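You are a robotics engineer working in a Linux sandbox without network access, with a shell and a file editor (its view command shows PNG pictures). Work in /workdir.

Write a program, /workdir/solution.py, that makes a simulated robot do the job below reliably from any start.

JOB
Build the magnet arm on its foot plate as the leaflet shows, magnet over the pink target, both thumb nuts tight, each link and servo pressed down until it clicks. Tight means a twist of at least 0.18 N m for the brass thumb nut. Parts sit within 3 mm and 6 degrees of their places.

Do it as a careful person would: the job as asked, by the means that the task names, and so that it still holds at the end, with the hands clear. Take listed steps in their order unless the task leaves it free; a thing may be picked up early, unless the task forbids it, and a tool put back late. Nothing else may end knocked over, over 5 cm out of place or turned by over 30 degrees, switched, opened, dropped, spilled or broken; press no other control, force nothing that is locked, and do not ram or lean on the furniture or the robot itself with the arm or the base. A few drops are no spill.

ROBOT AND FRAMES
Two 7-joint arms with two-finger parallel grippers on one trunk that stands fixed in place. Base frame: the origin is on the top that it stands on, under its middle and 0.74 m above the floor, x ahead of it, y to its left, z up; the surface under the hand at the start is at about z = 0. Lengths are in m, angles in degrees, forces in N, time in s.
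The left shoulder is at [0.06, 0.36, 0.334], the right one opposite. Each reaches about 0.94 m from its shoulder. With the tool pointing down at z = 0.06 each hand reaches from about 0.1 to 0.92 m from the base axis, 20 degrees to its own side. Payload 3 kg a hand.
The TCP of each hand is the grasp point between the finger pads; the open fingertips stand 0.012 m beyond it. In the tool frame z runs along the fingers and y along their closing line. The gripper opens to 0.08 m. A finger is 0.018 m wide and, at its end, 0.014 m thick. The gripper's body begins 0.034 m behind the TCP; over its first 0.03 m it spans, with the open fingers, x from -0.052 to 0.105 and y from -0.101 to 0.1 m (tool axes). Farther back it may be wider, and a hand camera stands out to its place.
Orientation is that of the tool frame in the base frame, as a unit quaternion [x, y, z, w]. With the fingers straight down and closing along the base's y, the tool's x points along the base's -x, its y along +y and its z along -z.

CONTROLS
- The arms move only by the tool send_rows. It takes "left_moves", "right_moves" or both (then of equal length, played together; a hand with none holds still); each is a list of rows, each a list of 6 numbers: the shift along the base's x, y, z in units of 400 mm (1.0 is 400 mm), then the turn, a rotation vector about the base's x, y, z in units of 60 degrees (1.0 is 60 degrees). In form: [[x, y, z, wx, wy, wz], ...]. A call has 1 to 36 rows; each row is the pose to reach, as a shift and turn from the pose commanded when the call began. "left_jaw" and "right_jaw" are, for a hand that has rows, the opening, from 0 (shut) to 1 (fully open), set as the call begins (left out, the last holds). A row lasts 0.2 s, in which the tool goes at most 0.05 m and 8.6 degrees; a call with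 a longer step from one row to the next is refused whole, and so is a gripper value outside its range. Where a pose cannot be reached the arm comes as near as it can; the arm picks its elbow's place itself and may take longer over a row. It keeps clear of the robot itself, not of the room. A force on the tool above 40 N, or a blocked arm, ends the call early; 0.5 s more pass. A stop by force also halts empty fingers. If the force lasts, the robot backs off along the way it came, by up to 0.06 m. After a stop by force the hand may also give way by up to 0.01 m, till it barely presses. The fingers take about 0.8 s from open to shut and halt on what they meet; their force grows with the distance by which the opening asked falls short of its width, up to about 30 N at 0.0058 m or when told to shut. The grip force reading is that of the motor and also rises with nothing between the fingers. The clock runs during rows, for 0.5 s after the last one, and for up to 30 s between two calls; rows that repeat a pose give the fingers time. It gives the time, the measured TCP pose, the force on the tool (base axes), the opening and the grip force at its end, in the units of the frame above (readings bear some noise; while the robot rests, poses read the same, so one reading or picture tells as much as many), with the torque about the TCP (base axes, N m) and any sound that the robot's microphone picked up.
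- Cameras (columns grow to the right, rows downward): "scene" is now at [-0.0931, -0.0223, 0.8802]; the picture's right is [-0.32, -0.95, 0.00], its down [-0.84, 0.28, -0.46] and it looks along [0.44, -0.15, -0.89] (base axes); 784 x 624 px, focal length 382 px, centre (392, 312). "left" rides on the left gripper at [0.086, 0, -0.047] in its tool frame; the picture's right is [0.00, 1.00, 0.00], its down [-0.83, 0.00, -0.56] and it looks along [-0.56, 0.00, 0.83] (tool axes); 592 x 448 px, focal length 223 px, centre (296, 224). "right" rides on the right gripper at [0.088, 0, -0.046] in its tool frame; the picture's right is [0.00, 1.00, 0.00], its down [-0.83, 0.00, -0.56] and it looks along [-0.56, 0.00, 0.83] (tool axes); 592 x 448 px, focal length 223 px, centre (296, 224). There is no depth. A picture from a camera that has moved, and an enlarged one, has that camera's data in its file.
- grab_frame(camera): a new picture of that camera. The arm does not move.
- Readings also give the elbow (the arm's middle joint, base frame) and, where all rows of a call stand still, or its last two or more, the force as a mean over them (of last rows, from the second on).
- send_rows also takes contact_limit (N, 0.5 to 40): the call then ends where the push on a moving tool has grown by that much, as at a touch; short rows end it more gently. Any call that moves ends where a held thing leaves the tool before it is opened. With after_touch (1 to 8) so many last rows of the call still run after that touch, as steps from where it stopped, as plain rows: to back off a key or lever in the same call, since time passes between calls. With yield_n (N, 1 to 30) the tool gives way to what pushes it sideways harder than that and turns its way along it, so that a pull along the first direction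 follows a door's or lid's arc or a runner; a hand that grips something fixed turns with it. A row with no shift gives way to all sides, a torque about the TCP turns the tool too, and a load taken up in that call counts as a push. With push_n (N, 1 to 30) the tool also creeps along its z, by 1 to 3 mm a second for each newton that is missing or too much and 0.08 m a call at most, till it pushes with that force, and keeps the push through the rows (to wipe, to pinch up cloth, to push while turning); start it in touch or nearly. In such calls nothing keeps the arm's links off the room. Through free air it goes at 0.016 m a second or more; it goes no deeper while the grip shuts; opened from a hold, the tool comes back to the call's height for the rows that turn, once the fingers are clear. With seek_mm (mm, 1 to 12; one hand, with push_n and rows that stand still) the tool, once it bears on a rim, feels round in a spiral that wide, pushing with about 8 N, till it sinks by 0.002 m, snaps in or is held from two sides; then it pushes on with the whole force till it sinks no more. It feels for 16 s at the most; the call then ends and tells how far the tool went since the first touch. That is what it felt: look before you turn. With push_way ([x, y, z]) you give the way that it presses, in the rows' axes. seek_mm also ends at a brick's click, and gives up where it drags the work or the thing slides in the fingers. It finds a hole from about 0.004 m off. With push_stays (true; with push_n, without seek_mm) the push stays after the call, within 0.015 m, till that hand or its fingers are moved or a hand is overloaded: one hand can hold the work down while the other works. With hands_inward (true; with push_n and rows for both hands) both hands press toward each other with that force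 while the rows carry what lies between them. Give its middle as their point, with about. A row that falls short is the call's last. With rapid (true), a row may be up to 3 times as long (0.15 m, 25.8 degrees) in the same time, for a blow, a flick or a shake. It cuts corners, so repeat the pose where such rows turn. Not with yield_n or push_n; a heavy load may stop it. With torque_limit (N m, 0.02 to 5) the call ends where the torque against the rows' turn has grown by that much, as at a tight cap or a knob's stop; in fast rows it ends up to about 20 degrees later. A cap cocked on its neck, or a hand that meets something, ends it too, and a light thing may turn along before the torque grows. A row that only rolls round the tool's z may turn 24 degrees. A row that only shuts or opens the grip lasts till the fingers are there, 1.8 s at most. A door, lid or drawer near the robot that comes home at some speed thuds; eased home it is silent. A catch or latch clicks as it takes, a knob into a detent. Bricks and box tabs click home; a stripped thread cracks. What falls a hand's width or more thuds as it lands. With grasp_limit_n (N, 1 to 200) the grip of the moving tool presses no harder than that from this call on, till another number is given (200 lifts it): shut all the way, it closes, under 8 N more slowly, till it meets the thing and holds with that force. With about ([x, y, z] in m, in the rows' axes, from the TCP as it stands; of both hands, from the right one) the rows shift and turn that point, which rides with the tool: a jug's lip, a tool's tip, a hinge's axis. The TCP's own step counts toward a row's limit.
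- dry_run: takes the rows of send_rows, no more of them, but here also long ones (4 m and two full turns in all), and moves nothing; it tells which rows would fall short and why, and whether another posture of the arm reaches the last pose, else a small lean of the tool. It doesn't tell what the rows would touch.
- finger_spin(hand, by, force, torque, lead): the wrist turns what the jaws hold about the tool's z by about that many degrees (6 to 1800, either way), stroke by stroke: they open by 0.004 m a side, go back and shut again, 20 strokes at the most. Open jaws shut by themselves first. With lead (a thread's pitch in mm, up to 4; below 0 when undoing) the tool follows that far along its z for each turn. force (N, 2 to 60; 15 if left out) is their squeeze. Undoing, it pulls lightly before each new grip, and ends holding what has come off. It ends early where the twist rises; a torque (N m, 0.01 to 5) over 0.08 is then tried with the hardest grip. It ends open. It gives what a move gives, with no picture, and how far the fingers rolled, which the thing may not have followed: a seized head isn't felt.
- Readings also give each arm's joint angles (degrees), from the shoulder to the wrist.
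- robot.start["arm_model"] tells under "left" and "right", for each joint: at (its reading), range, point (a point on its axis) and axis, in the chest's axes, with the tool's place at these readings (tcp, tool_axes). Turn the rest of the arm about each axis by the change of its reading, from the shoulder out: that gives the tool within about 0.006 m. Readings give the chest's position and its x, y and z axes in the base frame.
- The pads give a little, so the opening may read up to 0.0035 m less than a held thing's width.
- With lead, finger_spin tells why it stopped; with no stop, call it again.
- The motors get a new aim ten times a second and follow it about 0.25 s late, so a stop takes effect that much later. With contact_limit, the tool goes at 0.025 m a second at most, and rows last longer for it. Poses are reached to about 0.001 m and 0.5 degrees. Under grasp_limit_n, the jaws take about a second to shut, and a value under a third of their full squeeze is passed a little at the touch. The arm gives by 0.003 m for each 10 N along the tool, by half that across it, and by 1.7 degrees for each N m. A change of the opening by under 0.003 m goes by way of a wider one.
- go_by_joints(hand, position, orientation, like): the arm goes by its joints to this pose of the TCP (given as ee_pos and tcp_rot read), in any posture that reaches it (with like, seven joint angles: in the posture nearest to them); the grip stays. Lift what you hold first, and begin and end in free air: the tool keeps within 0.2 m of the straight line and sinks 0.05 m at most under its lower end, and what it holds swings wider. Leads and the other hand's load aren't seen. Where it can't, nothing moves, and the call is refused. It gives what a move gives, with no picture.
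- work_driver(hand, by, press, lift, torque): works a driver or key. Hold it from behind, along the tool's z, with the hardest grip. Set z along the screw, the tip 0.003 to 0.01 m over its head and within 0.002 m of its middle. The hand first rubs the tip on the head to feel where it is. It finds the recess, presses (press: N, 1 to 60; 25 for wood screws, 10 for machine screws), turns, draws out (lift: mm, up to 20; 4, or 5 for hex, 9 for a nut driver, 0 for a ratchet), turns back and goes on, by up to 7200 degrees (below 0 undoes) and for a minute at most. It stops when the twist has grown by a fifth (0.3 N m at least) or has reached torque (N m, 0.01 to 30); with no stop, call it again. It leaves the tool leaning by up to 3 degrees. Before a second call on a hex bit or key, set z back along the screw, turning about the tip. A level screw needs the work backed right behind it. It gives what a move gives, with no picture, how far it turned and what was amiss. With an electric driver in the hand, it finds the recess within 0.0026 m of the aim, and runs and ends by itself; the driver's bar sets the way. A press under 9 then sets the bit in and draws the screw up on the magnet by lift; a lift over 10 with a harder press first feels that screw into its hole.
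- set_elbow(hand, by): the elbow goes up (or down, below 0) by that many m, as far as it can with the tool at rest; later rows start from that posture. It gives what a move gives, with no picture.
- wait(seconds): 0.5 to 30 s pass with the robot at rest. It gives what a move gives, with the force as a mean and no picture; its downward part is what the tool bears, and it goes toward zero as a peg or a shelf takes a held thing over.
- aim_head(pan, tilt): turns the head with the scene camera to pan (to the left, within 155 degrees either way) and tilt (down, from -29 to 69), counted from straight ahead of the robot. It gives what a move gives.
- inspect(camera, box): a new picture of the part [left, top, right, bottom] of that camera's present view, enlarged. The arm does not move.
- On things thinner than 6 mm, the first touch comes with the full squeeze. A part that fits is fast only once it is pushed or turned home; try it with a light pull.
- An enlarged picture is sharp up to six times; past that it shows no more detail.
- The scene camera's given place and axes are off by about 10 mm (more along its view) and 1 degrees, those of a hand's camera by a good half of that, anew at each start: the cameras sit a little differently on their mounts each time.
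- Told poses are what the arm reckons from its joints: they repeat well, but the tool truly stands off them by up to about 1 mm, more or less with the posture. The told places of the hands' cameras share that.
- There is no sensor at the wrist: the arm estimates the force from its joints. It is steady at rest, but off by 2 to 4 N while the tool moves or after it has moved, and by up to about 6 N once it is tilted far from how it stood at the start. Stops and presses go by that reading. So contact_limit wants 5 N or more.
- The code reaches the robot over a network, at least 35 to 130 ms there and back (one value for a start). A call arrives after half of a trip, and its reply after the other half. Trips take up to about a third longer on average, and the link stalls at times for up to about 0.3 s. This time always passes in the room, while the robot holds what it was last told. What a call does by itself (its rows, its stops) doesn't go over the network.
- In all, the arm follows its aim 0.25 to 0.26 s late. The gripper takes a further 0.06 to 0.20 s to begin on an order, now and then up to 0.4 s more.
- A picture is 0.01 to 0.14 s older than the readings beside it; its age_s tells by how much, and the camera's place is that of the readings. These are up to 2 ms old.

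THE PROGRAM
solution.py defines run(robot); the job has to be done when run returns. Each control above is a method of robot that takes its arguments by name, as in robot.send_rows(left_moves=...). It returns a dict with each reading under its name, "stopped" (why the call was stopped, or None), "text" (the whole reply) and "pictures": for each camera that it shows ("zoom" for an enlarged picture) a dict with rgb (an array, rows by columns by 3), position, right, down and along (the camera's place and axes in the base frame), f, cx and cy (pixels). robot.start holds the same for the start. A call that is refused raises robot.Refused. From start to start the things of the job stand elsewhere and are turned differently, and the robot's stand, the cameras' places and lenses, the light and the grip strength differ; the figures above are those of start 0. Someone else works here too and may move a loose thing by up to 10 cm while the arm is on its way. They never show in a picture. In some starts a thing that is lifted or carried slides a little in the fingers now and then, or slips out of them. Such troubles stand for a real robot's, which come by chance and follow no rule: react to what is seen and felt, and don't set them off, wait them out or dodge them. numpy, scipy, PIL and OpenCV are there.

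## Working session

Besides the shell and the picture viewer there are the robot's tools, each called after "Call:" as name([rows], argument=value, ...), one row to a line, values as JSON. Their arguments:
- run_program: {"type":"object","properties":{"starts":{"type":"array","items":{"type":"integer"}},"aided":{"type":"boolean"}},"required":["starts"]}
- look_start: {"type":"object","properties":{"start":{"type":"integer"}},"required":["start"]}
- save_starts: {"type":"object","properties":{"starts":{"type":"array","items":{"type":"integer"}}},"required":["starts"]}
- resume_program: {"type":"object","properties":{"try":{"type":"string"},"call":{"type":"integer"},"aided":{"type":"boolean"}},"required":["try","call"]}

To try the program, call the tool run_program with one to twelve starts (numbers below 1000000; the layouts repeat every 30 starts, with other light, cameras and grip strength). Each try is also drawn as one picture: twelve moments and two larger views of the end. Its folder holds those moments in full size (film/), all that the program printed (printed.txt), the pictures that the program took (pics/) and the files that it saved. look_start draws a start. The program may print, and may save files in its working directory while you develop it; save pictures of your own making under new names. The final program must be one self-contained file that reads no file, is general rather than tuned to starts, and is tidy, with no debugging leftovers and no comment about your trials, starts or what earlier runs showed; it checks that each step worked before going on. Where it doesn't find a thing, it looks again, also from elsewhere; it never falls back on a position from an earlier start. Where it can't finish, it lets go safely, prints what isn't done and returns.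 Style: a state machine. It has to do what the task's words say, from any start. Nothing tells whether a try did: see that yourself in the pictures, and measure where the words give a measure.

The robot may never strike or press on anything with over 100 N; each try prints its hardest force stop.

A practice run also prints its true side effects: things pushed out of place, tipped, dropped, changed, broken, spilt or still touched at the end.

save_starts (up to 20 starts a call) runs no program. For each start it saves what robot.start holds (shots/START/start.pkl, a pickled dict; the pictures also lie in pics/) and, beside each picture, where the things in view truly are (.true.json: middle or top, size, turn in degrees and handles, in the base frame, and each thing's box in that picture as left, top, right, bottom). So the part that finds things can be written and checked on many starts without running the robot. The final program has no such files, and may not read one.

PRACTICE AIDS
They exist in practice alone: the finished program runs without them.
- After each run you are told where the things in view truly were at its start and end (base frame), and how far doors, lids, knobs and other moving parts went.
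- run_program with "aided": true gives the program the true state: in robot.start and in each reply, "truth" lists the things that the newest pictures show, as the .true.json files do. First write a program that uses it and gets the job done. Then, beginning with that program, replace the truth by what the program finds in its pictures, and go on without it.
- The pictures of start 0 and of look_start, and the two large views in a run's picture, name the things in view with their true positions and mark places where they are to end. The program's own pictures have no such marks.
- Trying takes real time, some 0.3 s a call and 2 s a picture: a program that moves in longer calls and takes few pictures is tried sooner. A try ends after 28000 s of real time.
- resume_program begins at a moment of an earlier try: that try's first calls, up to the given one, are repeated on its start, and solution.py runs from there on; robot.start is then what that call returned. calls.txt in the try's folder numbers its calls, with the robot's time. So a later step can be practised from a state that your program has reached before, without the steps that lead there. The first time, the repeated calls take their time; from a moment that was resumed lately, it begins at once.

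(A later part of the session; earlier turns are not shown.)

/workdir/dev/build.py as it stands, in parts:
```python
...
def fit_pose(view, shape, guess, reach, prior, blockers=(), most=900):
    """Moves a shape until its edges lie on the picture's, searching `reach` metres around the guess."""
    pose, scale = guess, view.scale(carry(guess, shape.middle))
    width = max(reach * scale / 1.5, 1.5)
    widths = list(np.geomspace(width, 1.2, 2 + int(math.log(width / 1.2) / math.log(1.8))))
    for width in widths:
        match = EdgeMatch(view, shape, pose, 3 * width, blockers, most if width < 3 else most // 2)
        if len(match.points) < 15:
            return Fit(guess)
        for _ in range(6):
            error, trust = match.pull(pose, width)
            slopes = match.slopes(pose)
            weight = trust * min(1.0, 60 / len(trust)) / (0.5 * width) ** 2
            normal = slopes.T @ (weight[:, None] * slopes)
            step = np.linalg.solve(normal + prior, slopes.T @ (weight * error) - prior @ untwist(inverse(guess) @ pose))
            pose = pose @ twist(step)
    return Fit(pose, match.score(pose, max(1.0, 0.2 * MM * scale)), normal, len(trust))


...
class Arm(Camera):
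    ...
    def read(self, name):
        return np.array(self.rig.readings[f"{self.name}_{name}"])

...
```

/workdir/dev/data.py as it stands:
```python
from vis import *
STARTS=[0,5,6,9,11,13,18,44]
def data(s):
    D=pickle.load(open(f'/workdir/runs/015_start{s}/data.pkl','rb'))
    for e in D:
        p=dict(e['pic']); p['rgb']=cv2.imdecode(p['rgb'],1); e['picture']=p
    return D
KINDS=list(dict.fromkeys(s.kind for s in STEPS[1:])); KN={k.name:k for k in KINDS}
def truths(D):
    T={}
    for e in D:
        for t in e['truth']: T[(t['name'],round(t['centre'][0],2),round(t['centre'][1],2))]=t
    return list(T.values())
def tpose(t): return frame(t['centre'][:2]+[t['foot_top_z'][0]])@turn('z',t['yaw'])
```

```bash
cd /workdir/src; sed -n 1,300p l_*.py
```

```text
# ---------------------------------------------------------------- the job

PITCH = 0.8 * MM
TIGHT = 0.22


class State(Enum):
    SURVEY = auto()
    CALIBRATE = auto()
    SEARCH = auto()
    CHOOSE = auto()
    APPROACH = auto()
    GRASP = auto()
    ALIGN = auto()
    SET_DOWN = auto()
    INSERT = auto()
    PRESS = auto()
    TIGHTEN = auto()
    RELEASE = auto()
    RECOVER = auto()
    INSPECT = auto()
    GIVE_UP = auto()
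    DONE = auto()


class Job:
    """The state machine. Each state is the method of that name and returns the next state."""

    PATIENCE = 20

    def __init__(self, robot):
        self.rig, self.scene = Rig(robot), Scene()
        self.finder, self.planner = Finder(self.rig, self.scene), Planner(self.rig, self.scene)
        self.uncalibrated, self.head_sighting, self.mapped = list(self.rig.arms), None, False
        self.plan, self.focus, self.plate_headings = None, np.zeros(3), {}
        self.effort, self.trouble, self.troubled_state = Counter(), None, None
        self.clicks_before, self.tries = 0, 0

    @property
    def due(self):
        """The number of the step that is to be done next."""
        return len(self.scene.built)

    def run(self, state=State.SURVEY):
        while state is not State.DONE:
            if state in (State.RECOVER, State.CHOOSE) and self.effort[self.due] > self.PATIENCE:
                state = State.GIVE_UP
            DEV[0].state(self, state)  #D
            try:
                state = getattr(self, state.name.lower())()
            except (Trouble, ValueError) as trouble:
                DEV[0].log("TROUBLE", trouble)  #D
                DEV[0].error(trouble)  #D
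                self.trouble, self.troubled_state = trouble, state
                self.effort[self.due] += 1
                state = State.DONE if state is State.GIVE_UP else State.RECOVER

    def free_space(self, arm, without=()):
        """Parks the other arm and gives the space that this one may move in."""
        self.scene.space(self.rig.other(arm)).park()
        return self.scene.space(arm, without)

    def park_both(self):
        for arm in self.rig.arms:
            self.scene.space(arm).park()

    # ---- getting to know the table

    def survey(self):
        """Takes the arms out of the head's view and finds the leaflets, the wall and the foot plate."""
        head = self.rig.head
        for arm in self.rig.arms:
            if not arm.parked:
                arm.glide(raised(arm.pose, 0.08))
        self.park_both()
        head.aim((0, -15, 15)[self.effort[0] % 3], 62)
        self.finder.landmarks(head.lens)
        for strip in self.finder.strips(-0.1):
            found = self.finder.identify(head, self.finder.ground(head, strip), PLATE, PLATE)
            if found:
                view, fit = found
                self.head_sighting = Sighting(view.told, inverse(view.pose) @ fit.pose, fit.weight)
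                place = view.eye + (fit.pose[:3, 3] - view.eye) * view.eye[2] / (view.eye[2] - fit.pose[2, 3])
                self.scene.built = [Thing(PLATE, level(frame(place, fit.pose[:3, :3])))]
                return State.CALIBRATE
        raise Trouble("the foot plate is not to be seen")

    def calibrate(self):
        """Finds how a hand's camera sits on its mount, from pictures of the plate while the wrist turns."""
        arm, plate = self.uncalibrated[0], self.scene.built[0]
        space, sightings, guess = self.free_space(arm), [], plate.pose
        along = 0.05 + SIDES[arm.name] * (0.02 + 0.02 * (self.effort[1] % 3))
        for farther, wrist in ((0.09, -45), (0, -45), (0, 75), (0, -165)):
            spot = carry(guess, (along + SIDES[arm.name] * farther, 0, 0.16))
            joints = space.nearest_posture(tool_down(spot, 180), PARKED)
            if joints is None:
                continue
            joints[6] = wrist
            space.travel(arm.kinematics.pose(joints), joints)
            view = arm.look(plate.corners, 0.02)
            for shifts in [(0, 0)], product((-0.015, 0, 0.015), (-0.012, 0.012)):
                fit = best_fit(view, PLATE, [plate.pose @ frame((x, y, 0)) for x, y in shifts], 0.012,
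                               lambda pose: stiffness(pose, (15, 15, 15), (2, 2, 3)), arm.blinkers())
                if fit.score > 0.62:
                    break
            DEV[0].found(arm, view, PLATE, fit)  #D
            if fit.score > 0.55:
                sightings.append(Sighting(view.told, inverse(view.pose) @ fit.pose, fit.weight))
                first = len(self.uncalibrated) == len(self.rig.arms)
                arm.correction, plate.pose = reconcile(sightings, guess, 0.015 if first else 0.004)
        if len(sightings) < 3:
            raise Trouble(f"the {arm.name} camera does not show the foot plate well")
        self.uncalibrated.remove(arm)
        self.plate_headings[arm] = heading(plate.pose)
        if self.uncalibrated:
            return State.CALIBRATE
        head = self.rig.head
        head.correction = reconcile([self.head_sighting], plate.pose, 0.0005)[0]
        self.park_both()
        self.finder.landmarks(head.look())
        self.focus = plate.middle
        return State.SEARCH

    def look_out(self, spot, facing):
        """Brings a hand's camera over the table to look at a spot, and returns that arm or None."""
        options = []
        for space in self.planner.spaces(()):
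            for yaw in facing + np.arange(-150, 181, 30):
                pose = tool_down(spot + 0.38 * UP, yaw) @ frame((0.14, 0, 0))
                joints, cost = space.postures(pose)
                if len(joints) and space.hand_room(pose, 0.08) > 0.03:
                    options.append((cost.min() + abs(yaw - facing) / 12, space, pose, joints[cost.argmin()]))
        if not options:
            return None
        _, space, pose, joints = min(options, key=lambda option: option[0])
        self.free_space(space.arm).travel(pose, joints)
        space.arm.jaws(0.08)
        return space.arm

    def views(self):
        """Cameras with their pictures of the table: of a hand that is out, of the head, then from more and more places."""
        for arm in self.rig.arms:
            if not arm.parked:
                yield arm, arm.look()
        self.park_both()
        for strip in self.finder.strips(self.focus[1]):
            yield self.rig.head, strip
        spots = [np.array([x, y, 0]) for x in (0.14, 0.36) for y in np.arange(self.scene.wall + 0.14, 0.5, 0.22)]
        rounds = [(self.focus * (0, 1, 0) + (0.3, 0.13 * side, 0), 25 * side) for side in SIDES.values()]
        rounds += [(spot, facing) for facing in (0, 180) for spot in sorted(spots, key=lambda s: math.dist(s, self.focus))]
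        for spot, facing in rounds:
            arm = self.look_out(spot, facing)
            if arm:
                yield arm, arm.look()

    def search(self):
        """Looks for the missing parts: everywhere for the one that is due, a little for the others.
        The first time it also maps what else stands on the table."""
        scene, hand_views, kind = self.scene, 0, STEPS[self.due].kind

        def found():
            return any(thing.kind is kind for thing in scene.loose)

        for camera, view in self.views() if scene.missing() else ():
            with suppress(Trouble):
                self.finder.scan(camera, view)
            hand_views += camera is not self.rig.head
            enough = 2 if not scene.missing() else 4 if self.mapped else 12
            if found() and (hand_views >= enough or (self.mapped and not scene.missing())):
                break
        if not self.mapped:
            self.finder.map_clutter()
            self.mapped = True
        if not found():
            scene.fallen.update(scene.missing())
            scene.loose = [thing for thing in scene.loose if thing.kind in (BLOCK, CORE)]
            self.effort[self.due] += 4
            raise Trouble(f"the {kind.name} is not to be found")
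        return State.CHOOSE

    # ---- moving one part

    def choose(self):
        self.plan = None
        if self.due == len(STEPS):
            return State.INSPECT
        due = [thing for thing in self.scene.loose if thing.kind is STEPS[self.due].kind]
        if not due:
            return State.SEARCH
        self.effort[self.due] += 1
        self.plan, self.tries = self.planner.next_plan(due), 0
        self.focus = self.plan.thing.middle
        DEV[0].plan(self.plan)  #D
        return State.APPROACH

    def pick_access(self, space):
        pose = self.plan.thing.pose @ self.plan.grip.pose
        access = space.approach(pose, self.plan.grip.opening)
        if not access:
            raise Trouble(f"there is no room to grasp the {self.plan.thing.kind.name}")
        return pose, access

    def locate(self, view, reach, doubt=False):
        """Measures the planned thing's pose anew."""
        thing = self.plan.thing
        fit = self.finder.refit(self.plan.arm, view, thing, reach, doubt)
        DEV[0].found(self.plan.arm, view, thing.kind, fit)  #D
        if fit.score < 0.4:
            self.scene.forget(thing)
            raise Mishap(f"the {thing.kind.name} is not where it was")
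        thing.pose = fit.pose
        thing.laid()

    def approach(self):
        """Brings the open hand over the thing, making sure that it and its neighbours are still there."""
        arm, thing, grip = self.plan.arm, self.plan.thing, self.plan.grip
        self.free_space(arm)
        pose, access = self.pick_access(self.scene.space(arm, [thing]))
        arm.jaws(grip.opening)
        self.scene.space(arm).travel(access.far, access.joints)
        known = len(self.scene.loose)
        self.finder.drop_the_moved(arm, arm.look())
        if len(self.scene.loose) < known:
            raise Mishap("something on the table has been moved")
        self.locate(arm.look(thing.corners, 0.015), 0.006, doubt=True)
        if gap(pose, thing.pose @ grip.pose)[1] > 20:
            return State.CHOOSE
        pose, access = self.pick_access(self.scene.space(arm, [thing]))
        if not (self.scene.space(arm, [thing]).can_glide(pose) and arm.can_reach(pose)):
            raise Trouble(f"the {arm.name} hand cannot get to the {thing.kind.name} this way")
        self.plan.retreat = unit(access.far[:3, 3] - pose[:3, 3])
        arm.glide(frame(0.04 * self.plan.retreat) @ pose, 0.1)
        self.locate(arm.look(thing.corners, 0.008), 0.003)
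        return State.GRASP

    def grasp(self):
        arm, thing, grip = self.plan.arm, self.plan.thing, self.plan.grip
        pose = thing.pose @ grip.pose
        arm.glide(frame(0.032 * self.plan.retreat) @ pose, 0.1)
        arm.shift(arm.way_to(pose), 0.025, contact_limit=9)
        DEV[0].pose("down", arm, pose)  #D
        self.scene.forget(thing)
        if gap(arm.pose, pose)[0] > 3 * MM:
            raise Trouble(f"the fingers met something over the {thing.kind.name}")
        arm.jaws(0)
        DEV[0].pose("shut", arm, pose, grip.width)  #D
        if not -2.5 * MM < arm.width - grip.width < 1.5 * MM:
            raise Trouble(f"the fingers did not close well on the {thing.kind.name}")
        arm.load = Load(thing.kind, inverse(grip.pose), grip.width)
        if self.plan.step and self.scene.has_entered(thing):
            self.plan.goal = min(thing.kind.alike(self.plan.goal), key=lambda seat: gap(seat, thing.pose)[1])
            self.clicks_before = self.rig.clicks
            return self.fastening
        arm.shift(lift_of(thing.kind) * UP, 0.06)
        return State.ALIGN

    def sight_line(self, space, pose):
        """The tool pose over the goal, and its posture, from which the camera sees most of the seat."""
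        arm, step, options = self.plan.arm, self.plan.step, []
        for x, y in ((0, 0), (-25, 0), (0, 35), (0, -35), (-25, 35), (-25, -35))[:6 if step else 1]:
            look = raised(pose, self.plan.hover)
            look[:2, 3] += (pose[:2, :2] @ (x, y)) * MM
            access = space.access(pose, look, arm.width)
            if access and space.hand_room(look, arm.width, arm.load) > 5 * MM:
                seen = 1.0
                if step:
                    parent, eye = self.scene.built[step.on], (look @ arm.mount)[:3, 3]
                    points = carry(parent.pose, parent.shape.seen_from(carry(inverse(parent.pose), eye), 3)[1])
                    points = points[np.linalg.norm(points - self.mouth, axis=1) < 0.05]
                    blockers = arm.blinkers(look) + [Thing(arm.load.kind, look @ arm.load.pose)]
                    seen = 1 - hidden_by(blockers, points, eye).mean()
                options.append((access.cost / 50 + math.hypot(x, y) / 500 - seen, look, access.joints))
        if not options:
            raise Trouble(f"the {arm.name} hand cannot reach the goal with this grip")
        DEV[0].log("sight", [round(o[0], 2) for o in options])  #D
        return min(options, key=lambda option: option[0])[1:]

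    @property
    def mouth(self):
        """Where the held part's foot stands when it first meets its seat."""
        return self.plan.goal[:3, 3] + self.plan.step.depth * MM * UP

    def measure_load(self, view):
        """Measures how the part lies in the fingers, also if it has slid or swung between the pads."""
        arm, kind = self.plan.arm, self.plan.arm.load.kind

        def fit_with(slides, swings, reach, slide, swing):
            spread = np.array([0.4, swing, 0.5])
            if kind.round:
                spread = np.maximum(spread, 6 * np.abs(arm.load.pose[:3, 2]))
            spins = (0, 30) if kind is CORE and len(slides) > 1 else (0,)
            guesses = [raised(arm.pose @ PAD @ turn("y", angle) @ inverse(PAD) @ arm.load.pose, -down * MM) @ turn("z", spin)
                       for down, angle, spin in product(slides, swings, spins)]
            return best_fit(view, kind, guesses, reach, lambda pose: stiffness(
                pose, (slide, 1, slide), spread, arm.pose[:3, :3], kind.folds == 360), arm.blinkers())

        fit = fit_with([0], [0], 0.003, 1.5, 0.4)
        for enough, *search in (0.8, [0], [0], 0.004, 4, 4), (0.6, [0, 6, 12, 18], [0, -12, 12, -25, 25], 0.005, 5, 7):
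            if fit.score < enough:
                slid = fit_with(*search)
```

```bash
cd /workdir/src; sed -n 301,600p l_*.py; cd ../dev; cat dbg.py r1.py mc.py mk.sh mk2.sh ed.py rep.py
```

```text
                fit = slid if slid.score > fit.score + 0.05 else fit
        DEV[0].found(arm, view, kind, fit, moved=untwist(inverse(arm.pose) @ fit.pose @ inverse(arm.load.pose)) * 1000)  #D
        if fit.score < 0.35:
            raise Trouble(f"the {kind.name} is not to be made out in the hand")
        arm.load.pose = inverse(arm.pose) @ fit.pose

    def measure_built(self, arm, view, thing, reach=0.003):
        """The fit of a part that should stand in its seat."""
        spin = {NUT: 8, CORE: 8}.get(thing.kind, 1.2)
        prior = partial(stiffness, shift=(2, 2, 1.5), tilt=(0.3, 0.3, spin), spinless=thing.kind is COIL)
        fit = best_fit(view, thing.kind, [thing.pose], reach, prior, self.finder.blockers(arm, thing))
        DEV[0].found(arm, view, thing.kind, fit, moved=untwist(inverse(thing.pose) @ fit.pose) * 1000)  #D
        return fit

    def measure_seat(self, view):
        """Measures the part that the held one goes onto, and moves the goal with it. On the upright of the arm
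        the joints' play is used to keep the arm pointing along the plate."""
        arm, step = self.plan.arm, self.plan.step
        parent = self.scene.built[step.on]
        fit = self.measure_built(arm, view, parent)
        if fit.score < 0.35:
            raise Trouble(f"the {parent.kind.name} is not to be made out")
        pose = level(fit.pose)
        if step.finish is Finish.CLICK and parent.kind is not YELLOW_LINK:
            pose = pose @ turn("z", np.clip((self.plate_headings[arm] - heading(pose) + 90) % 180 - 90, -0.5, 0.5))
        self.plan.goal = min(step.kind.alike(pose @ step.seat), key=lambda seat: gap(seat, self.plan.goal)[1])

    def tool_at_goal(self):
        return self.plan.goal @ inverse(self.plan.arm.load.pose)

    def align(self):
        """Carries the part over its goal and measures both in one picture."""
        arm, step = self.plan.arm, self.plan.step
        space = self.scene.space(arm)
        self.tries += 1
        space.travel(*self.sight_line(space, self.tool_at_goal()))
        points = arm.held.corners
        if step:
            near = self.scene.built[step.on].corners
            points = np.r_[points, near[np.linalg.norm(near - self.mouth, axis=1) < 0.075]]
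        view = arm.look(points, 0.01)
        self.measure_load(view)
        if not step:
            return State.SET_DOWN
        self.measure_seat(view)
        return State.INSERT

    def let_go(self, thing):
        """Opens the hand and draws it off a thing: straight up if that is clear, else back along the fingers."""
        arm, opening = self.plan.arm, self.plan.grip.opening
        arm.load = None
        arm.jaws(opening)
        own = spheres(carry(thing.pose, thing.shape.cloud), 0)
        clear = all(gripper_room(raised(arm.pose, rise), opening, own) > 0 for rise in (0.01, 0.02, 0.035, 0.05))
        arm.glide(raised(arm.pose, 0.05) if clear else backed(arm.pose, 0.04), 0.08)

    def lower(self, height):
        """Lowers the held part until it is some way over its goal, ready to stop at a touch."""
        arm = self.plan.arm
        arm.glide(raised(self.tool_at_goal(), max(height, min(self.height(), height + 0.025))), 0.08)
        if arm.shift(arm.way_to(raised(self.tool_at_goal(), height)), 0.025, contact_limit=8):
            raise Trouble(f"the {arm.load.kind.name} met something on its way down")

    def set_down(self):
        plan, arm = self.plan, self.plan.arm
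        self.lower(0.008)
        arm.shift(arm.way_to(raised(self.tool_at_goal(), -2 * MM)), 0.015, contact_limit=6)
        DEV[0].pose("set", arm, self.tool_at_goal())  #D
        if self.height() > 4 * MM:
            raise Trouble(f"the {arm.load.kind.name} met something over the table")
        plan.thing = Thing(arm.load.kind, plan.settled).laid()
        self.let_go(plan.thing)
        self.scene.loose.append(plan.thing)
        self.locate(arm.look(plan.thing.corners, 0.012), 0.005)
        return State.CHOOSE

    def height(self):
        """How far the held part still stands over its goal."""
        return self.plan.arm.held.pose[2, 3] - self.plan.goal[2, 3]

    @property
    def fastening(self):
        return State.TIGHTEN if self.plan.step.finish is Finish.TIGHTEN else State.PRESS

    def insert(self):
        """Lowers the part into the mouth of its seat, feeling for the way in where it bears on the rim."""
        arm, step = self.plan.arm, self.plan.step
        depth = step.depth * MM
        arm.glide(raised(self.tool_at_goal(), self.plan.hover), 0.1)
        self.lower(depth + 0.008)
        self.measure_load(arm.look(arm.held.corners, 0.008))
        over = raised(self.tool_at_goal(), depth + 0.003)
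        arm.glide(over, 0.05)
        arm.trim(over, arm.load.pose[:3, 3])
        DEV[0].seat("over", self)  #D
        self.clicks_before = self.rig.clicks
        stopped = arm.shift(-0.009 * UP, 0.008, contact_limit=6)
        DEV[0].seat("mouth", self)  #D
        if stopped and self.height() > depth - 2.5 * MM and not self.clicked():
            arm.stay(2, push_n=8, seek_mm=3, push_way=[0, 0, -1])
            DEV[0].seat("seek", self)  #D
            if self.height() > depth - 2.5 * MM and not self.clicked():
                raise Trouble(f"the {step.kind.name} does not find its way in")
        return self.fastening

    def clicked(self):
        return self.rig.clicks > self.clicks_before

    def press(self):
        """Presses the part home. Where no click is heard, a light pull tells whether it is fast all the same."""
        arm, step = self.plan.arm, self.plan.step
        if self.height() > MM and not self.clicked():
            arm.shift(-(self.height() + 3 * MM) * UP, 0.02, contact_limit=6)
            DEV[0].seat("slide", self)  #D
        if step.finish is Finish.CLICK:
            for share in (0.4, 0.7, 1):
                if not self.clicked():
                    arm.stay(6, push_n=share * step.force, push_way=[0, 0, -1])
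                    DEV[0].seat(f"push{share}", self)  #D
            if not self.clicked() and (self.height() > 2 * MM or not arm.shift(6 * MM * UP, 0.005, contact_limit=5)):
                raise Trouble(f"the {step.kind.name} does not click")
        elif self.height() > 1.5 * MM or step.kind is BASE_SERVO:
            arm.stay(8, push_n=step.force, push_way=[0, 0, -1])
            DEV[0].seat("push", self)  #D
            if self.height() > 3.5 * MM:
                raise Trouble(f"the {step.kind.name} does not go all the way in")
        return State.RELEASE

    def regrip_nut(self, centre):
        """Takes the nut afresh, with the fingers straight down and the wrist wound back."""
        arm, grip = self.plan.arm, self.plan.grip
        arm.jaws(grip.width + 5 * MM)
        if lean(arm.pose) > 1:
            arm.glide(tool_down(centre, heading(arm.pose)), 0.05)
        arm.roll(-max(10, arm.wrist_room()[1]))
        arm.glide(tool_down(centre, heading(arm.pose)), 0.05)
        arm.jaws(0)
        if abs(arm.width - grip.width) > 2.5 * MM:
            raise Trouble("the fingers have lost the nut")

    def tighten(self):
        """Screws the nut down with strokes of the wrist, until it holds the twist again with a fresh grip."""
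        arm, grip = self.plan.arm, self.plan.grip
        centre, seated = (arm.held.pose @ grip.pose)[:3, 3], (self.plan.goal @ grip.pose)[2, 3]
        arm.load, bitten = None, False
        if lean(arm.pose) > 2 or math.dist(arm.pose[:2, 3], centre[:2]) > 1.5 * MM:
            self.regrip_nut(centre)
        for _ in range(20):
            if bitten and "torque" in arm.roll(20, 1.5, torque_limit=TIGHT):
                DEV[0].pose("tight", arm, arm.pose)  #D
                return State.RELEASE
            room = arm.wrist_room()[0]
            bitten = "torque" in arm.roll(max(10, room), sink=0.7 * MM, torque_limit=TIGHT)
            centre[2] = max(seated, centre[2] - PITCH * (room - arm.wrist_room()[0]) / 360)
            DEV[0].pose("stroke", arm, tool_down(centre, heading(arm.pose)), room - arm.wrist_room()[0], arm.joints)  #D
            self.regrip_nut(centre)
        raise Trouble("the nut does not get tight")

    def release(self):
        """Lets go and looks whether the part sits in its seat."""
        arm, step = self.plan.arm, self.plan.step
        thing = Thing(step.kind, self.plan.goal)
        if step.kind is CORE:
            thing.pose = frame(thing.pose[:3, 3]) @ turn("z", heading(arm.held.pose))
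        self.let_go(thing)
        fit = self.measure_built(arm, arm.look(thing.corners, 0.01), thing)
        if fit.score < 0.36 or gap(fit.pose, thing.pose)[0] > 3.5 * MM:
            raise Trouble(f"the {step.kind.name} does not sit in its seat")
        self.scene.built.append(Thing(step.kind, self.scene.seat(self.due)))
        return State.CHOOSE

    # ---- trouble, and the end

    def way_back(self):
        """A plan that sets the held part down: where it was taken from if that was on the table, else in a clearing."""
        thing = self.plan.thing
        place = thing.pose
        if thing.kind is CORE or thing.corners[:, 2].min() > 0.015:
            clearing = next(iter(self.planner.clearings(thing)), thing.middle)
            place = thing.kind.grounded(frame(clearing - thing.middle) @ place)
        return replace(self.plan, goal=place, settled=place, step=None)

    def back_out(self):
        """Lifts the held part off its goal to try again, or after three tries to set it down and take it anew."""
        plan, arm = self.plan, self.plan.arm
        if math.dist(arm.held.pose[:2, 3], plan.goal[:2, 3]) < 0.02 and self.height() < plan.hover - 0.005:
            held_fast = arm.shift((plan.hover - self.height()) * UP, 0.025, contact_limit=2 + 4 * min(self.tries, 4))
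            if held_fast and plan.step and self.height() < plan.step.depth * MM:
                self.tries += 1
                return self.fastening
        if self.tries >= 3 and plan.thing.kind is not CORE:
            self.planner.dislike(plan)
            self.plan, self.tries = self.way_back(), 0
        return State.ALIGN

    def withdraw(self, arm, opening):
        """Opens a hand and takes it up, away from whatever lies under it."""
        arm.jaws(max(arm.width, opening))
        if lean(arm.pose) > 20 and self.troubled_state in (State.APPROACH, State.GRASP):
            arm.shift(0.04 * (UP if self.plan.retreat is None else self.plan.retreat), 0.08)
        arm.shift(0.03 * UP, 0.025, contact_limit=10)
        for pose in self.scene.space(arm).exits(arm.pose, arm.joints)[:3][-1][0][1:]:
            arm.glide(pose, 0.1)

    def recover(self):
        """Backs out of whatever went wrong and goes on from where things stand."""
        plan = self.plan
        if plan and plan.arm.load:
            return self.back_out()
        if plan:
            self.planner.dislike(plan, 0.25 if isinstance(self.trouble, Mishap) else 1)
            if self.troubled_state is not State.APPROACH:
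                self.scene.fallen.add(plan.thing.kind)
                self.focus = plan.arm.pose[:3, 3] * (1, 1, 0)
            try:
                if not plan.arm.parked:
                    self.withdraw(plan.arm, plan.grip.opening)
            finally:
                self.plan = None
        if not self.scene.built:
            return State.SURVEY
        return State.CALIBRATE if self.uncalibrated else State.SEARCH if self.due < len(STEPS) else State.INSPECT

    def inspect(self):
        """Takes the hands away and looks whether the arm still stands as it was built."""
        head, built = self.rig.head, self.scene.built
        self.park_both()
        view = head.look(np.concatenate([thing.corners for thing in built[1:]]), 0.01)
        astray = [thing.kind.name for thing in built if thing.kind in (YELLOW_LINK, BRACKET)
                  and self.measure_built(head, view, thing, 0.005).score < 0.33]
        print("Not in place at the end: " + ", ".join(astray) if astray else "The magnet arm is built.")
        return State.DONE

    def give_up(self):
        """Tells what is not done, sets down what is held and takes the hands away."""
        undone = [step.kind.name for step in STEPS[max(1, self.due):]] or ["taking the hands away"]
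        print(f"Stopped because {self.trouble or 'no move helped'}. Not done: {', '.join(undone)}.")
        if self.plan and self.plan.arm.load:
            with suppress(Trouble):
                self.plan = self.way_back()
                self.align()
                self.set_down()
        if self.plan and self.plan.arm.load:
            with suppress(Trouble):
                self.plan.arm.shift(-self.plan.arm.held.corners[:, 2].min() * UP, 0.025, contact_limit=5)
                self.let_go(self.plan.arm.held)
        self.park_both()
        return State.DONE


def run(robot):
    Job(robot).run()
from build import *
import build, pickle, time, traceback, os, zlib, io, resource
np.set_printoptions(precision=2,suppress=True,linewidth=220)
NAMED={}
for k,v in vars(build).items():
    if isinstance(v,Kind):
        NAMED[k]=v; NAMED[k+'.shape']=v.shape
        for i,g in enumerate(v.grips): NAMED[f'{k}.{i}']=g
        for i,g in enumerate(v.pinches): NAMED[f'{k}.p{i}']=g
for i,s in enumerate(STEPS): NAMED[f'step{i}']=s
IDS={id(v):k for k,v in NAMED.items()}
def dumps(job):
    class P(pickle.Pickler):
        def persistent_id(s,o):
            if o is job.rig.robot: return 'robot'
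            if isinstance(o,np.ndarray) and o.ndim==3 and o.shape[0]>200 and o.shape[2]==3: return 'none'
            return IDS.get(id(o))
    b=io.BytesIO(); P(b).dump(job); return zlib.compress(b.getvalue(),1)
def loads(data,robot):
    class U(pickle.Unpickler):
        def persistent_load(s,k): return robot if k=='robot' else None if k=='none' else NAMED[k]
    return U(io.BytesIO(zlib.decompress(data))).load()
def overlay(view,items,im=None,col=(0,255,0)):
    im=view.rgb.copy() if im is None else im
    for shape,pose in items:
        _,p=shape.seen_from(carry(inverse(pose),view.eye),2)
        u=np.round(view.pixels(carry(pose,p))).astype(int); u=u[view.shows(u,1)]
        im[u[:,1],u[:,0]]=col; im[u[:,1],u[:,0]+1]=col
    return im
def fmt(x):
    if isinstance(x,(float,np.floating)): return f'{x:.3g}'
    if isinstance(x,np.ndarray): return np.array2string(x,precision=3 if np.abs(x).max(initial=0)<1 else 1,separator=',').replace(' ','')
    if isinstance(x,(list,tuple)): return '['+','.join(map(fmt,x))+']'
    return str(x)
class Log(Debug):
    def __init__(s,robot,n=0,stop=None):
        s.f=open('log.txt','w'); s.n=n; s.truth=robot.start.get('truth') or []; s.r=robot.start; s.stop=stop; s.job=None; s.k=0; s.short=[]; s.troubles=[]; s.cpu=time.process_time()
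        os.makedirs('ck',exist_ok=True); os.makedirs('ov',exist_ok=True); s.rec=open('rec.pkl','wb'); s.save(0,'start',{},robot.start)
    def save(s,n,control,args,reply):
        if reply: reply=dict(reply,pictures={k:{a:b for a,b in v.items() if a!='rgb'} for k,v in (reply.get('pictures') or {}).items()})
        pickle.dump((n,control,args,reply),s.rec); s.rec.flush()
    def log(s,*a):
        print(f"{s.n} {s.r['clock']:.0f}s",*map(fmt,a),file=s.f,flush=True)
        if a[0]=='TROUBLE': s.short.append(f'[{s.n} {a[1]}]'); s.troubles.append(a[1])
    def call(s,control,args,reply):
        s.n+=1; s.save(s.n,control,args,reply)
        if reply is None: return s.log('  refused',control)
        if 'clock' in reply: s.r=reply
        if reply.get('truth') and reply.get('pictures'): s.truth=reply['truth']
        notes=[l for l in reply['text'].splitlines() if l.startswith('heard') or control in('finger_spin',) and ('roll' in l or 'turn' in l)]
        if reply.get('stopped') or notes: s.log('  ',control,{k:v for k,v in args.items() if 'moves' not in k and k not in('position','like','orientation')},reply.get('stopped'),*notes)
    def true(s,name,centre):
        T=s.truth['things'] if isinstance(s.truth,dict) else s.truth
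        T=[t for t in T if t['name']==name]
        return min(T,key=lambda t:math.dist(t['centre'],centre)) if T else None
    def found(s,camera,view,kind,fit,**k):
        real={CORE_IN_BLOCK:BLOCK}.get(kind,kind); c=carry(fit.pose,real.shape.middle); t=s.true('drilled wood block' if real is BLOCK else kind.name,c); e=''
        if t:
            w=360/min(kind.folds,12); e=f"err {fmt((c-t['centre'])*1000)} yaw {(heading(fit.pose)-t['yaw']+w/2)%w-w/2:.1f}"+(f" truetilt {t['tilt']}" if t['tilt'] else '')
        s.k+=1; name=f"{s.n:04d}_{s.k%10}_{kind.name.split()[0]}"
        s.log(' fit',camera.name,kind.name,f'score {fit.score:.2f} n{fit.count} px/mm {view.scale(c)/1000:.1f} at',c,f'{heading(fit.pose):.1f} tilt {math.degrees(math.acos(np.clip(fit.pose[2,2],-1,1))):.1f}',e,*[f'{a} {fmt(b)}' for a,b in k.items()])
        if 'neighbour' not in k or fit.score<.45: cv2.imwrite(f'ov/{name}.jpg',overlay(view,[(kind.shape,fit.pose)])[:,:,::-1],[1,92])
    def state(s,job,state):
        s.job=job; now=time.process_time(); s.log('==',state.name,f'(cpu {now-s.cpu:.1f})' if now-s.cpu>1.5 else '')
        open(f'ck/{s.n}_{state.name}.z','wb').write(dumps(job)); s.cpu=time.process_time()
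        if s.stop and s.stop(job,state): raise SystemExit
    def plan(s,p):
        g=p.grip; t=f"{'' if p.step else 'MOVE '}{p.thing.kind.name} {p.arm.name} grip {IDS[id(g)].split('.')[1]} lean {math.degrees(math.asin(np.clip((p.thing.pose@g.pose)[2,0],-1,1))):.0f}>{math.degrees(math.asin(np.clip((p.goal@g.pose)[2,0],-1,1))):.0f} tilt {tilt(p.thing.pose):.0f}>{tilt(p.goal):.0f}>{tilt(p.settled):.0f} cost {p.cost:.1f}"
        s.log('PLAN',t,'from',p.thing.pose[:2,3],'to',p.goal[:3,3]); s.short.append(('' if p.step else 'MOVE-')+p.thing.kind.name.split()[0])
    def error(s,e):
        if not isinstance(e,Trouble): traceback.print_exc(file=s.f); s.short.append('[!!VALUEERROR]')
    def force(s,arm):
        return 'F '+fmt(arm.read('ft_force'))+' T '+fmt(arm.read('wrist_torque'))+f' w {arm.width*1000:.1f}'
    def pose(s,tag,arm,pose,*a):
        s.log('  ',tag,'off',(arm.pose[:3,3]-pose[:3,3])*1000,f'{gap(arm.pose,pose)[1]:.1f}deg',s.force(arm),*a)
    def seat(s,tag,job):
        arm,g=job.plan.arm,job.plan.goal; h=arm.held.pose; six=untwist(inverse(g)@h)
        s.log('  ',tag,'off',(h[:3,3]-g[:3,3])*1000,'rot',np.degrees(six[3:]),s.force(arm))
def drive(robot,stop=None,resume=None,patch=None):
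    n=int(os.path.basename(resume).split('_')[0]) if resume else 0
    L=DEV[0]=Log(robot,n,stop)
    try:
        if resume:
            job=loads(open(resume,'rb').read(),robot); job.rig.readings=robot.start if 'clock' in robot.start else job.rig.readings
            if patch: patch(job)
            job.run(State[os.path.basename(resume).split('_',1)[1][:-2]])
        else: Job(robot).run()
    except SystemExit: pass
    except Exception: traceback.print_exc(limit=-3,file=sys.stdout); traceback.print_exc(file=L.f)
    print(' '.join(L.short)[-900:],f"| built {len(L.job.scene.built)-1} t {L.r['clock']:.0f} calls {L.n} cpu {time.process_time():.0f} mem {resource.getrusage(0).ru_maxrss//1000}")
import sys
def run(robot): drive(robot,stop=lambda job,state: state is State.RECOVER and len(DEV[0].troubles)>6)
from p1 import *
import copy
def sample(seed):
    r=np.random.default_rng(seed); s=seed%20; j,R=world(s); sc=j.scene
    for _ in range(200):
        n=int(r.integers(1,12)); due=[t for t in sc.loose if t.kind is STEPS[n].kind]
        if due: break
    for m in range(1,n):
        d=[t for t in sc.loose if t.kind is STEPS[m].kind]
        if d: sc.forget(d[0])
        sc.built.append(Thing(STEPS[m].kind,sc.seat(m)))
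    due=[t for t in sc.loose if t.kind is STEPS[n].kind]
    if not due: return None
    th=due[0]; k=th.kind; sc.forget(th); obs=np.r_[sc.obstacles(),MAST,j.rig.feet]; drop=seed%2==0 or k is CORE
    tree=cKDTree(obs[:,:3])
    for _ in range(300):
        if drop:
            p=th.middle+(sc.seat(n)[:3,3]-th.middle)*r.uniform(0,1)+r.normal(0,.05,3)
            up=r.uniform()<{CORE:0,COIL:.15,RED_LINK:.3}.get(k,.6); rest=k.rests[0] if up or k is CORE else k.rests[int(r.integers(1,len(k.rests)))]
            if k is COIL and not up: rest=k.rests[1]
            if k is BRACKET and tilt(rest)>170: rest=k.rests[0]
            pose=frame(p*(1,1,0))@turn('z',r.uniform(0,360))@frame(-carry(rest,k.shape.middle)*(1,1,0))@rest
        else:
            pose=frame(turn('z',r.uniform(0,360))[:3,0]*r.uniform(.03,.1))@th.pose
        for floor in (0,.0121):
            P=raised(pose,floor); pts=carry(P,k.shape.cloud); loc=carry(inverse(sc.built[0].pose),carry(P,k.centre))
            on=abs(loc[1])<.045 and -.067<loc[0]<.167
            d,i=tree.query(pts); ok=(d-obs[i,3]>(-.0025 if floor else 0 if drop else .008)).all() and on==bool(floor) and (drop or not floor) and pts[:,0].min()>-.03 and pts[:,1].min()>sc.wall
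            if ok: break
        if ok: break
    else: return None
    th=Thing(k,P).laid(); sc.loose.append(th)
    for o in due[1:]: sc.forget(o); sc.clutter=np.r_[sc.clutter,spheres(carry(o.pose,o.shape.cloud),.002)]
    return j,th,drop
def trial(seed):
    x=sample(seed)
    if not x: return None
    j,th,drop=x; sc=j.scene; k=th.kind; t0=time.process_time(); out=[]; head=f"{seed} {'drop' if drop else 'move'} {k.name} tilt {tilt(th.pose):.0f} at {fmt(th.middle)} ty {sc.built[0].pose[1,3]:.2f}"
    j.planner.rescue=lambda:None
    for _ in range(6):
        try: p=j.planner.next_plan([t for t in sc.loose if t.kind is k])
        except Trouble as e: return False,head+' '+' '.join(out)+f' NOPLAN pick {j.planner.pick_cost([t for t in sc.loose if t.kind is k][0]):.0f} {time.process_time()-t0:.0f}s'
        out.append(f"{'' if p.step else 'MOVE'}{p.thing.kind.name[:4]}:{p.cost:.0f}")
        if p.step: return True,head+' '+' '.join(out)+f' {time.process_time()-t0:.0f}s'
        sc.forget(p.thing); sc.loose.append(Thing(p.thing.kind,p.settled).laid())
    return False,head+' '+' '.join(out)+' LOOP'
if __name__=='__main__':
    seeds=range(int(sys.argv[1]),int(sys.argv[2])) if len(sys.argv)==3 else [int(a) for a in sys.argv[1:]]
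    with Pool(2) as p:
        res=[]
        for r in p.imap_unordered(trial,seeds):
            if r:
                res.append(r)
                if not r[0] or len(seeds)<30: print(r[1],flush=True)
    pickle.dump(res,open('/tmp/mc.pkl','wb'))
    for w in ('drop','move'): print(w,sum(r[0] for r in res if w in r[1]),'of',sum(1 for r in res if w in r[1]))
cd /workdir; cat src/[a-z]_*.py > dev/build.py
cd /workdir; cat src/[a-z]_*.py > dev/build.py
(echo "import sys,os; sys.dont_write_bytecode=True; sys.path.insert(0,'/workdir/dev'); os.environ['OMP_NUM_THREADS']=os.environ['OPENBLAS_NUM_THREADS']='1'"; echo "from dbg import *"; cat $1) > solution.py
def sub(p,a,b):
    p='/workdir/src/'+p; s=open(p).read(); assert s.count(a)==1,(p,s.count(a),a); open(p,'w').write(s.replace(a,b))
def between(p,a,b,new):
    """replace from the start of a up to (not including) b"""
    p='/workdir/src/'+p; s=open(p).read(); assert s.count(a)==1,(p,s.count(a),a); i=s.index(a); k=s.index(b,i) if b else len(s); open(p,'w').write(s[:i]+new+s[k:])
"""replay recorded replies offline: job,state=replay(run, 'ck name')"""
from dbg import *
import glob,json
from mont import mont
class Done(BaseException): pass
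class Replay:
    class Refused(Exception): pass
    def __init__(s,run,n):
        s.run=run; s.rec={}; f=open(f'{run}/rec.pkl','rb')
        try:
            while True: r=pickle.load(f); s.rec[r[0]]=r
        except EOFError: pass
        files=sorted(glob.glob(f'{run}/pics/*.png'),key=lambda p:int(os.path.basename(p).split('_')[0])); s.files={}; want=[(k,c) for k,r in sorted(s.rec.items()) if k>min(s.rec) and r[3] for c in r[3]['pictures']]
        s.files=dict(zip(want[::-1],files[::-1]))
        s.n=n; s.start=s.reply(min(s.rec))
    def reply(s,n):
        r=s.rec[n][3]
        if r is None: raise s.Refused('recorded')
        r=dict(r); r['pictures']={k:dict(v) for k,v in r['pictures'].items()}
        for k,v in r['pictures'].items():
            g=s.files.get((n,k)) or f'{s.run}/pics/000_{k}.png'
            v['rgb']=cv2.imread(g)[:,:,::-1].copy() if os.path.exists(g) else None
        return r
    def __getattr__(s,control):
        def f(**k):
            s.n+=1
            if s.n not in s.rec or s.rec[s.n][1]!=control: raise Done(f'{s.n} wanted {control} {k}')
            return s.reply(s.n)
        return f
class Show(Log):
    def __init__(s,robot,n):
        s.f=sys.stdout; s.n=n; s.truth=[]; s.r={'clock':0}; s.short=[]; s.troubles=[]; s.k=0; s.fits=[]
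    def save(s,*a): pass
    def state(s,job,state): s.log('==',state.name)
    def found(s,camera,view,kind,fit,**k):
        s.fits.append((view,kind,fit)); os.makedirs('/tmp/w/ov',exist_ok=True); d=os.getcwd(); os.chdir('/tmp/w'); Log.found(s,camera,view,kind,fit,**k); os.chdir(d)
def load(run,ck,show=True):
    run='/workdir/runs/'+run; n=int(ck.split('_')[0]); R=Replay(run,n)
    if show: DEV[0]=Show(R,n)
    return loads(open(f'{run}/ck/{ck}.z','rb').read(),R)
```

```bash
cd /workdir/dev; cat > final.py <<'EOF'
import glob,re,sys
doc=open('/workdir/src/0_doc.txt').read()
parts=[]
for p in sorted(glob.glob('/workdir/src/[a-z]_*.py')):
    s=''.join(l for l in open(p) if not l.rstrip().endswith('#D'))
    parts.append(s.strip('\n'))
s=doc.strip('\n')+'\n'+'\n\n\n'.join(parts)+'\n'
s=s.replace(', normal, len(trust))',', normal)')
assert 'DEV' not in s and 'Debug' not in s
out=sys.argv[1] if len(sys.argv)>1 else '/workdir/solution.py'
open(out,'w').write(s); compile(s,out,'exec')
L=s.splitlines(); print(len(L),'lines;',sum(len(l)>120 for l in L),'long')
EOF
cat > ../src/0_doc.txt <<'EOF'
"""Builds the magnet arm on its foot plate.

A state machine (Job) surveys the table, calibrates the cameras on the foot plate and then takes the parts
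one by one, in the leaflet's order: it plans a hand and a grip, measures the part and its seat by fitting
edge models to close-up pictures, inserts it, presses or tightens it and looks whether it sits.
Whatever goes wrong leads to RECOVER, which backs out, looks again and plans anew.
"""
EOF
python -B final.py /tmp/final.py; python -m pyflakes /tmp/final.py 2>&1 | head; cat p1.py; sed -i 's/^import copy/import copy\nfrom dbg import fmt/' mc.py; sh mk.sh
```

```text
2534 lines; 16 long
python3.13: No module named pyflakes
from data import *
import json,sys,time
from multiprocessing import Pool
def truth(s):
    T={}
    for c in ('scene','left','right'):
        for t in json.load(open(f'/workdir/shots/{s}/pics/000_{c}.true.json'))['things']: T[(t['name'],tuple(t['centre']))]=t
    if s in STARTS: return truths(data(s))
    return list(T.values())
class Fake:
    class Refused(Exception): pass
    def __init__(s,st): s.det=0; s.start=dict(st); s.r=dict(st,stopped=None,text=''); s.n=0
    def put(s,h,T,j): s.r=dict(s.r); s.r[h+'_ee_pos']=T[:3,3]; s.r[h+'_tcp_rot']=Rotation.from_matrix(T[:3,:3]).as_quat(); s.r[h+'_joint angles']=j; return s.r
    def go_by_joints(s,hand,position,orientation,like): s.n+=1; return s.put(hand,frame(position,Rotation.from_quat(orientation).as_matrix()),np.array(like))
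    def send_rows(s,**k):
        for a in s.rig.arms:
            if a.name+'_moves' in k:
                w=np.array(k[a.name+'_moves'][-1])*np.repeat([.4,math.pi/3],3); T=a.pose; T=frame(T[:3,3]+w[:3],Rotation.from_rotvec(w[3:]).as_matrix()@T[:3,:3]); J=a.kinematics.postures(T); G,ok=a.kinematics.glide(a.joints,T)
                if ok[0] and (G>a.kinematics.low+2).all() and (G<a.kinematics.high-2).all(): J=G
                if not len(J): raise s.Refused('unreachable')
                s.put(a.name,T,J[np.abs(J-a.joints).max(1).argmin()])
                if a.name+'_jaw' in k: s.r[a.name+'_grip_width']=k[a.name+'_jaw']*.08
        return s.r
def world(s):
    R=Fake(pickle.load(open(f'/workdir/shots/{s}/start.pkl','rb'))); j=Job(R); R.rig=j.rig; sc=j.scene; T=truth(s)
    for a in j.rig.arms: a.glide(raised(a.pose,.08))
    j.park_both()
    ly=[t for t in T if t['name']=='magnet arm leaflet'][0]['centre'][1]; ty=pickle.load(open('ty.pkl','rb'))[s]
    sc.built=[Thing(PLATE,frame([.355,ty,0])@turn('z',-90))]; sc.wall=ty-.61; sc.bare[:]=(Ground.X[:,None]>0.0)&(Ground.X[:,None]<.6)&(Ground.Y>sc.wall)&(Ground.Y<.5)
    for t in T:
        if t['name'] in KN: sc.loose.append(Thing(KN[t['name']],tpose(t)))
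        elif 'wood' in t['name']: sc.loose.append(Thing(BLOCK,tpose(t)))
        elif 'leaflet' in t['name']: sc.leaflets.append(Thing(CARD,tpose(t)@frame([0,-.0965,0])))

    return j,R
OFF=.168
_g=Space.grow
def grow(s,*a): s.arm.rig.robot.det+=1; return _g(s,*a)
Space.grow=grow
def one(s):
    j,R=world(s); sc=j.scene; out=[]; t0=time.process_time(); fails=0
    while len(sc.built)<len(STEPS):
        n=len(sc.built)
        if STEPS[n].kind in sc.missing() and not any(t.kind is STEPS[n].kind for t in sc.loose): sc.built.append(Thing(STEPS[n].kind,sc.seat(n))); out.append('-'); continue
        p=None
        try:
            R.det=0; j.choose(); p=j.plan; a,th,g=p.arm,p.thing,p.grip
            j.free_space(a); pose,acc=j.pick_access(sc.space(a,[th])); a.jaws(g.opening); sc.space(a).travel(acc.far,acc.joints); a.glide(pose)
            a.jaws(g.width); sc.forget(th); a.load=Load(th.kind,inverse(g.pose),g.width); a.shift(lift_of(th.kind)*UP); sp=sc.space(a); sp.travel(*j.sight_line(sp,j.tool_at_goal())); a.glide(j.tool_at_goal()); j.let_go(Thing(th.kind,p.goal))
            (sc.built if p.step else sc.loose).append(Thing(th.kind,p.goal))
            lean=round(math.degrees(math.acos(min(1,-g.pose[2,2]))))
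            out.append(f"{'' if p.step else 'MOVE'}{th.kind.name.split()[0][:4]}:{a.name[0]}{p.cost:.0f}"+(f'/{lean}' if lean else '')+(f'~{R.det}' if R.det else ''))
        except Trouble as e:
            out.append(f'[{STEPS[n].kind.name}: {e}]'); fails+=1
            if p:
                j.planner.dislike(p); p.arm.load=None
                if p.thing not in sc.loose: sc.loose.append(p.thing)
                p.arm.shift(.05*UP)
            if not p or fails>6:
                sc.forget([t for t in sc.loose if t.kind is STEPS[n].kind][0]); sc.built.append(Thing(STEPS[n].kind,sc.seat(n)))
        if len(out)>30: break
    return f'{s} {time.process_time()-t0:.0f}s hops {R.n} '+' '.join(out)
if __name__=='__main__':
    if sys.argv[1:]==['off']:
        C=pickle.load(open('cams.pkl','rb'))
        for s in STARTS: print(C[s]['plate'][:2,3],C[s]['plate'][1,3]-[t for t in truths(data(s)) if t['name']=='magnet arm leaflet'][0]['centre'][1])
    else:
      with Pool(2) as p:
        for r in p.imap(one,[int(a) for a in sys.argv[1:]] or range(20)): print(r,flush=True)
```

```bash
cd /workdir/dev; export OMP_NUM_THREADS=1 OPENBLAS_NUM_THREADS=1; time timeout 560 python -B mc.py 0 120
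```

```text
7 drop steel magnet core tilt 87 at [0.344,-0.171,0.005] ty 0.03  NOPLAN pick inf 1s
8 drop yellow link tilt 0 at [0.342,0.033,0.03] ty 0.03  NOPLAN pick inf 3s
12 drop elbow servo tilt 0 at [0.388,0.048,0.033] ty 0.03  NOPLAN pick inf 2s
4 drop yellow link tilt 0 at [0.367,-0.039,0.03] ty 0.03  NOPLAN pick inf 24s
15 drop steel magnet core tilt 87 at [0.278,-0.205,0.005] ty 0.03  NOPLAN pick 12 37s
29 drop steel magnet core tilt 87 at [0.297,-0.402,0.005] ty -0.17  NOPLAN pick 55 13s
31 move elbow servo tilt 0 at [0.447,-0.237,0.021] ty -0.17  NOPLAN pick inf 1s
35 move brass thumb nut tilt 0 at [0.504,0.181,0.008] ty 0.03  NOPLAN pick inf 1s
32 drop red magnet coil tilt 83 at [0.333,0.035,0.024] ty 0.03  NOPLAN pick inf 7s
39 drop steel magnet core tilt 87 at [0.296,-0.202,0.005] ty 0.03  NOPLAN pick 19 33s
45 drop steel magnet core tilt 87 at [0.297,-0.375,0.005] ty -0.07  NOPLAN pick inf 0s
55 drop steel magnet core tilt 87 at [0.336,-0.07,0.017] ty 0.03  NOPLAN pick inf 3s
52 drop steel magnet core tilt 87 at [0.371,-0.217,0.005] ty 0.03  NOPLAN pick 10 19s
62 drop shoulder servo tilt 0 at [0.337,0.059,0.038] ty 0.03  NOPLAN pick inf 1s
71 drop steel magnet core tilt 87 at [0.337,-0.412,0.005] ty -0.17  NOPLAN pick inf 0s
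72 drop steel magnet core tilt 87 at [0.429,-0.438,0.005] ty 0.03  NOPLAN pick inf 0s
84 drop yellow link tilt 126 at [0.222,0.029,0.015] ty 0.03  NOPLAN pick inf 0s
66 drop steel magnet core tilt 87 at [0.329,-0.215,0.005] ty 0.03  NOPLAN pick 14 34s
90 drop yellow link tilt 90 at [0.365,-0.032,0.083] ty 0.03  NOPLAN pick inf 4s
86 drop steel magnet core tilt 87 at [0.386,-0.218,0.005] ty 0.03  NOPLAN pick 10 15s
99 drop steel magnet core tilt 87 at [0.293,-0.121,0.005] ty 0.03  NOPLAN pick inf 1s
93 drop steel magnet core tilt 87 at [0.392,-0.152,0.005] ty 0.08  NOPLAN pick 4 21s
102 drop shoulder servo tilt 0 at [0.355,0.054,0.038] ty 0.03  NOPLAN pick inf 2s
106 drop elbow servo tilt 0 at [0.307,-0.294,0.021] ty 0.03  NOPLAN pick inf 0s
116 drop brass thumb nut tilt 0 at [0.361,0.02,0.02] ty 0.03  NOPLAN pick inf 3s
drop 46 of 69
move 49 of 51
real	3m50.445s
user	7m30.477s
sys	0m0.748s
```

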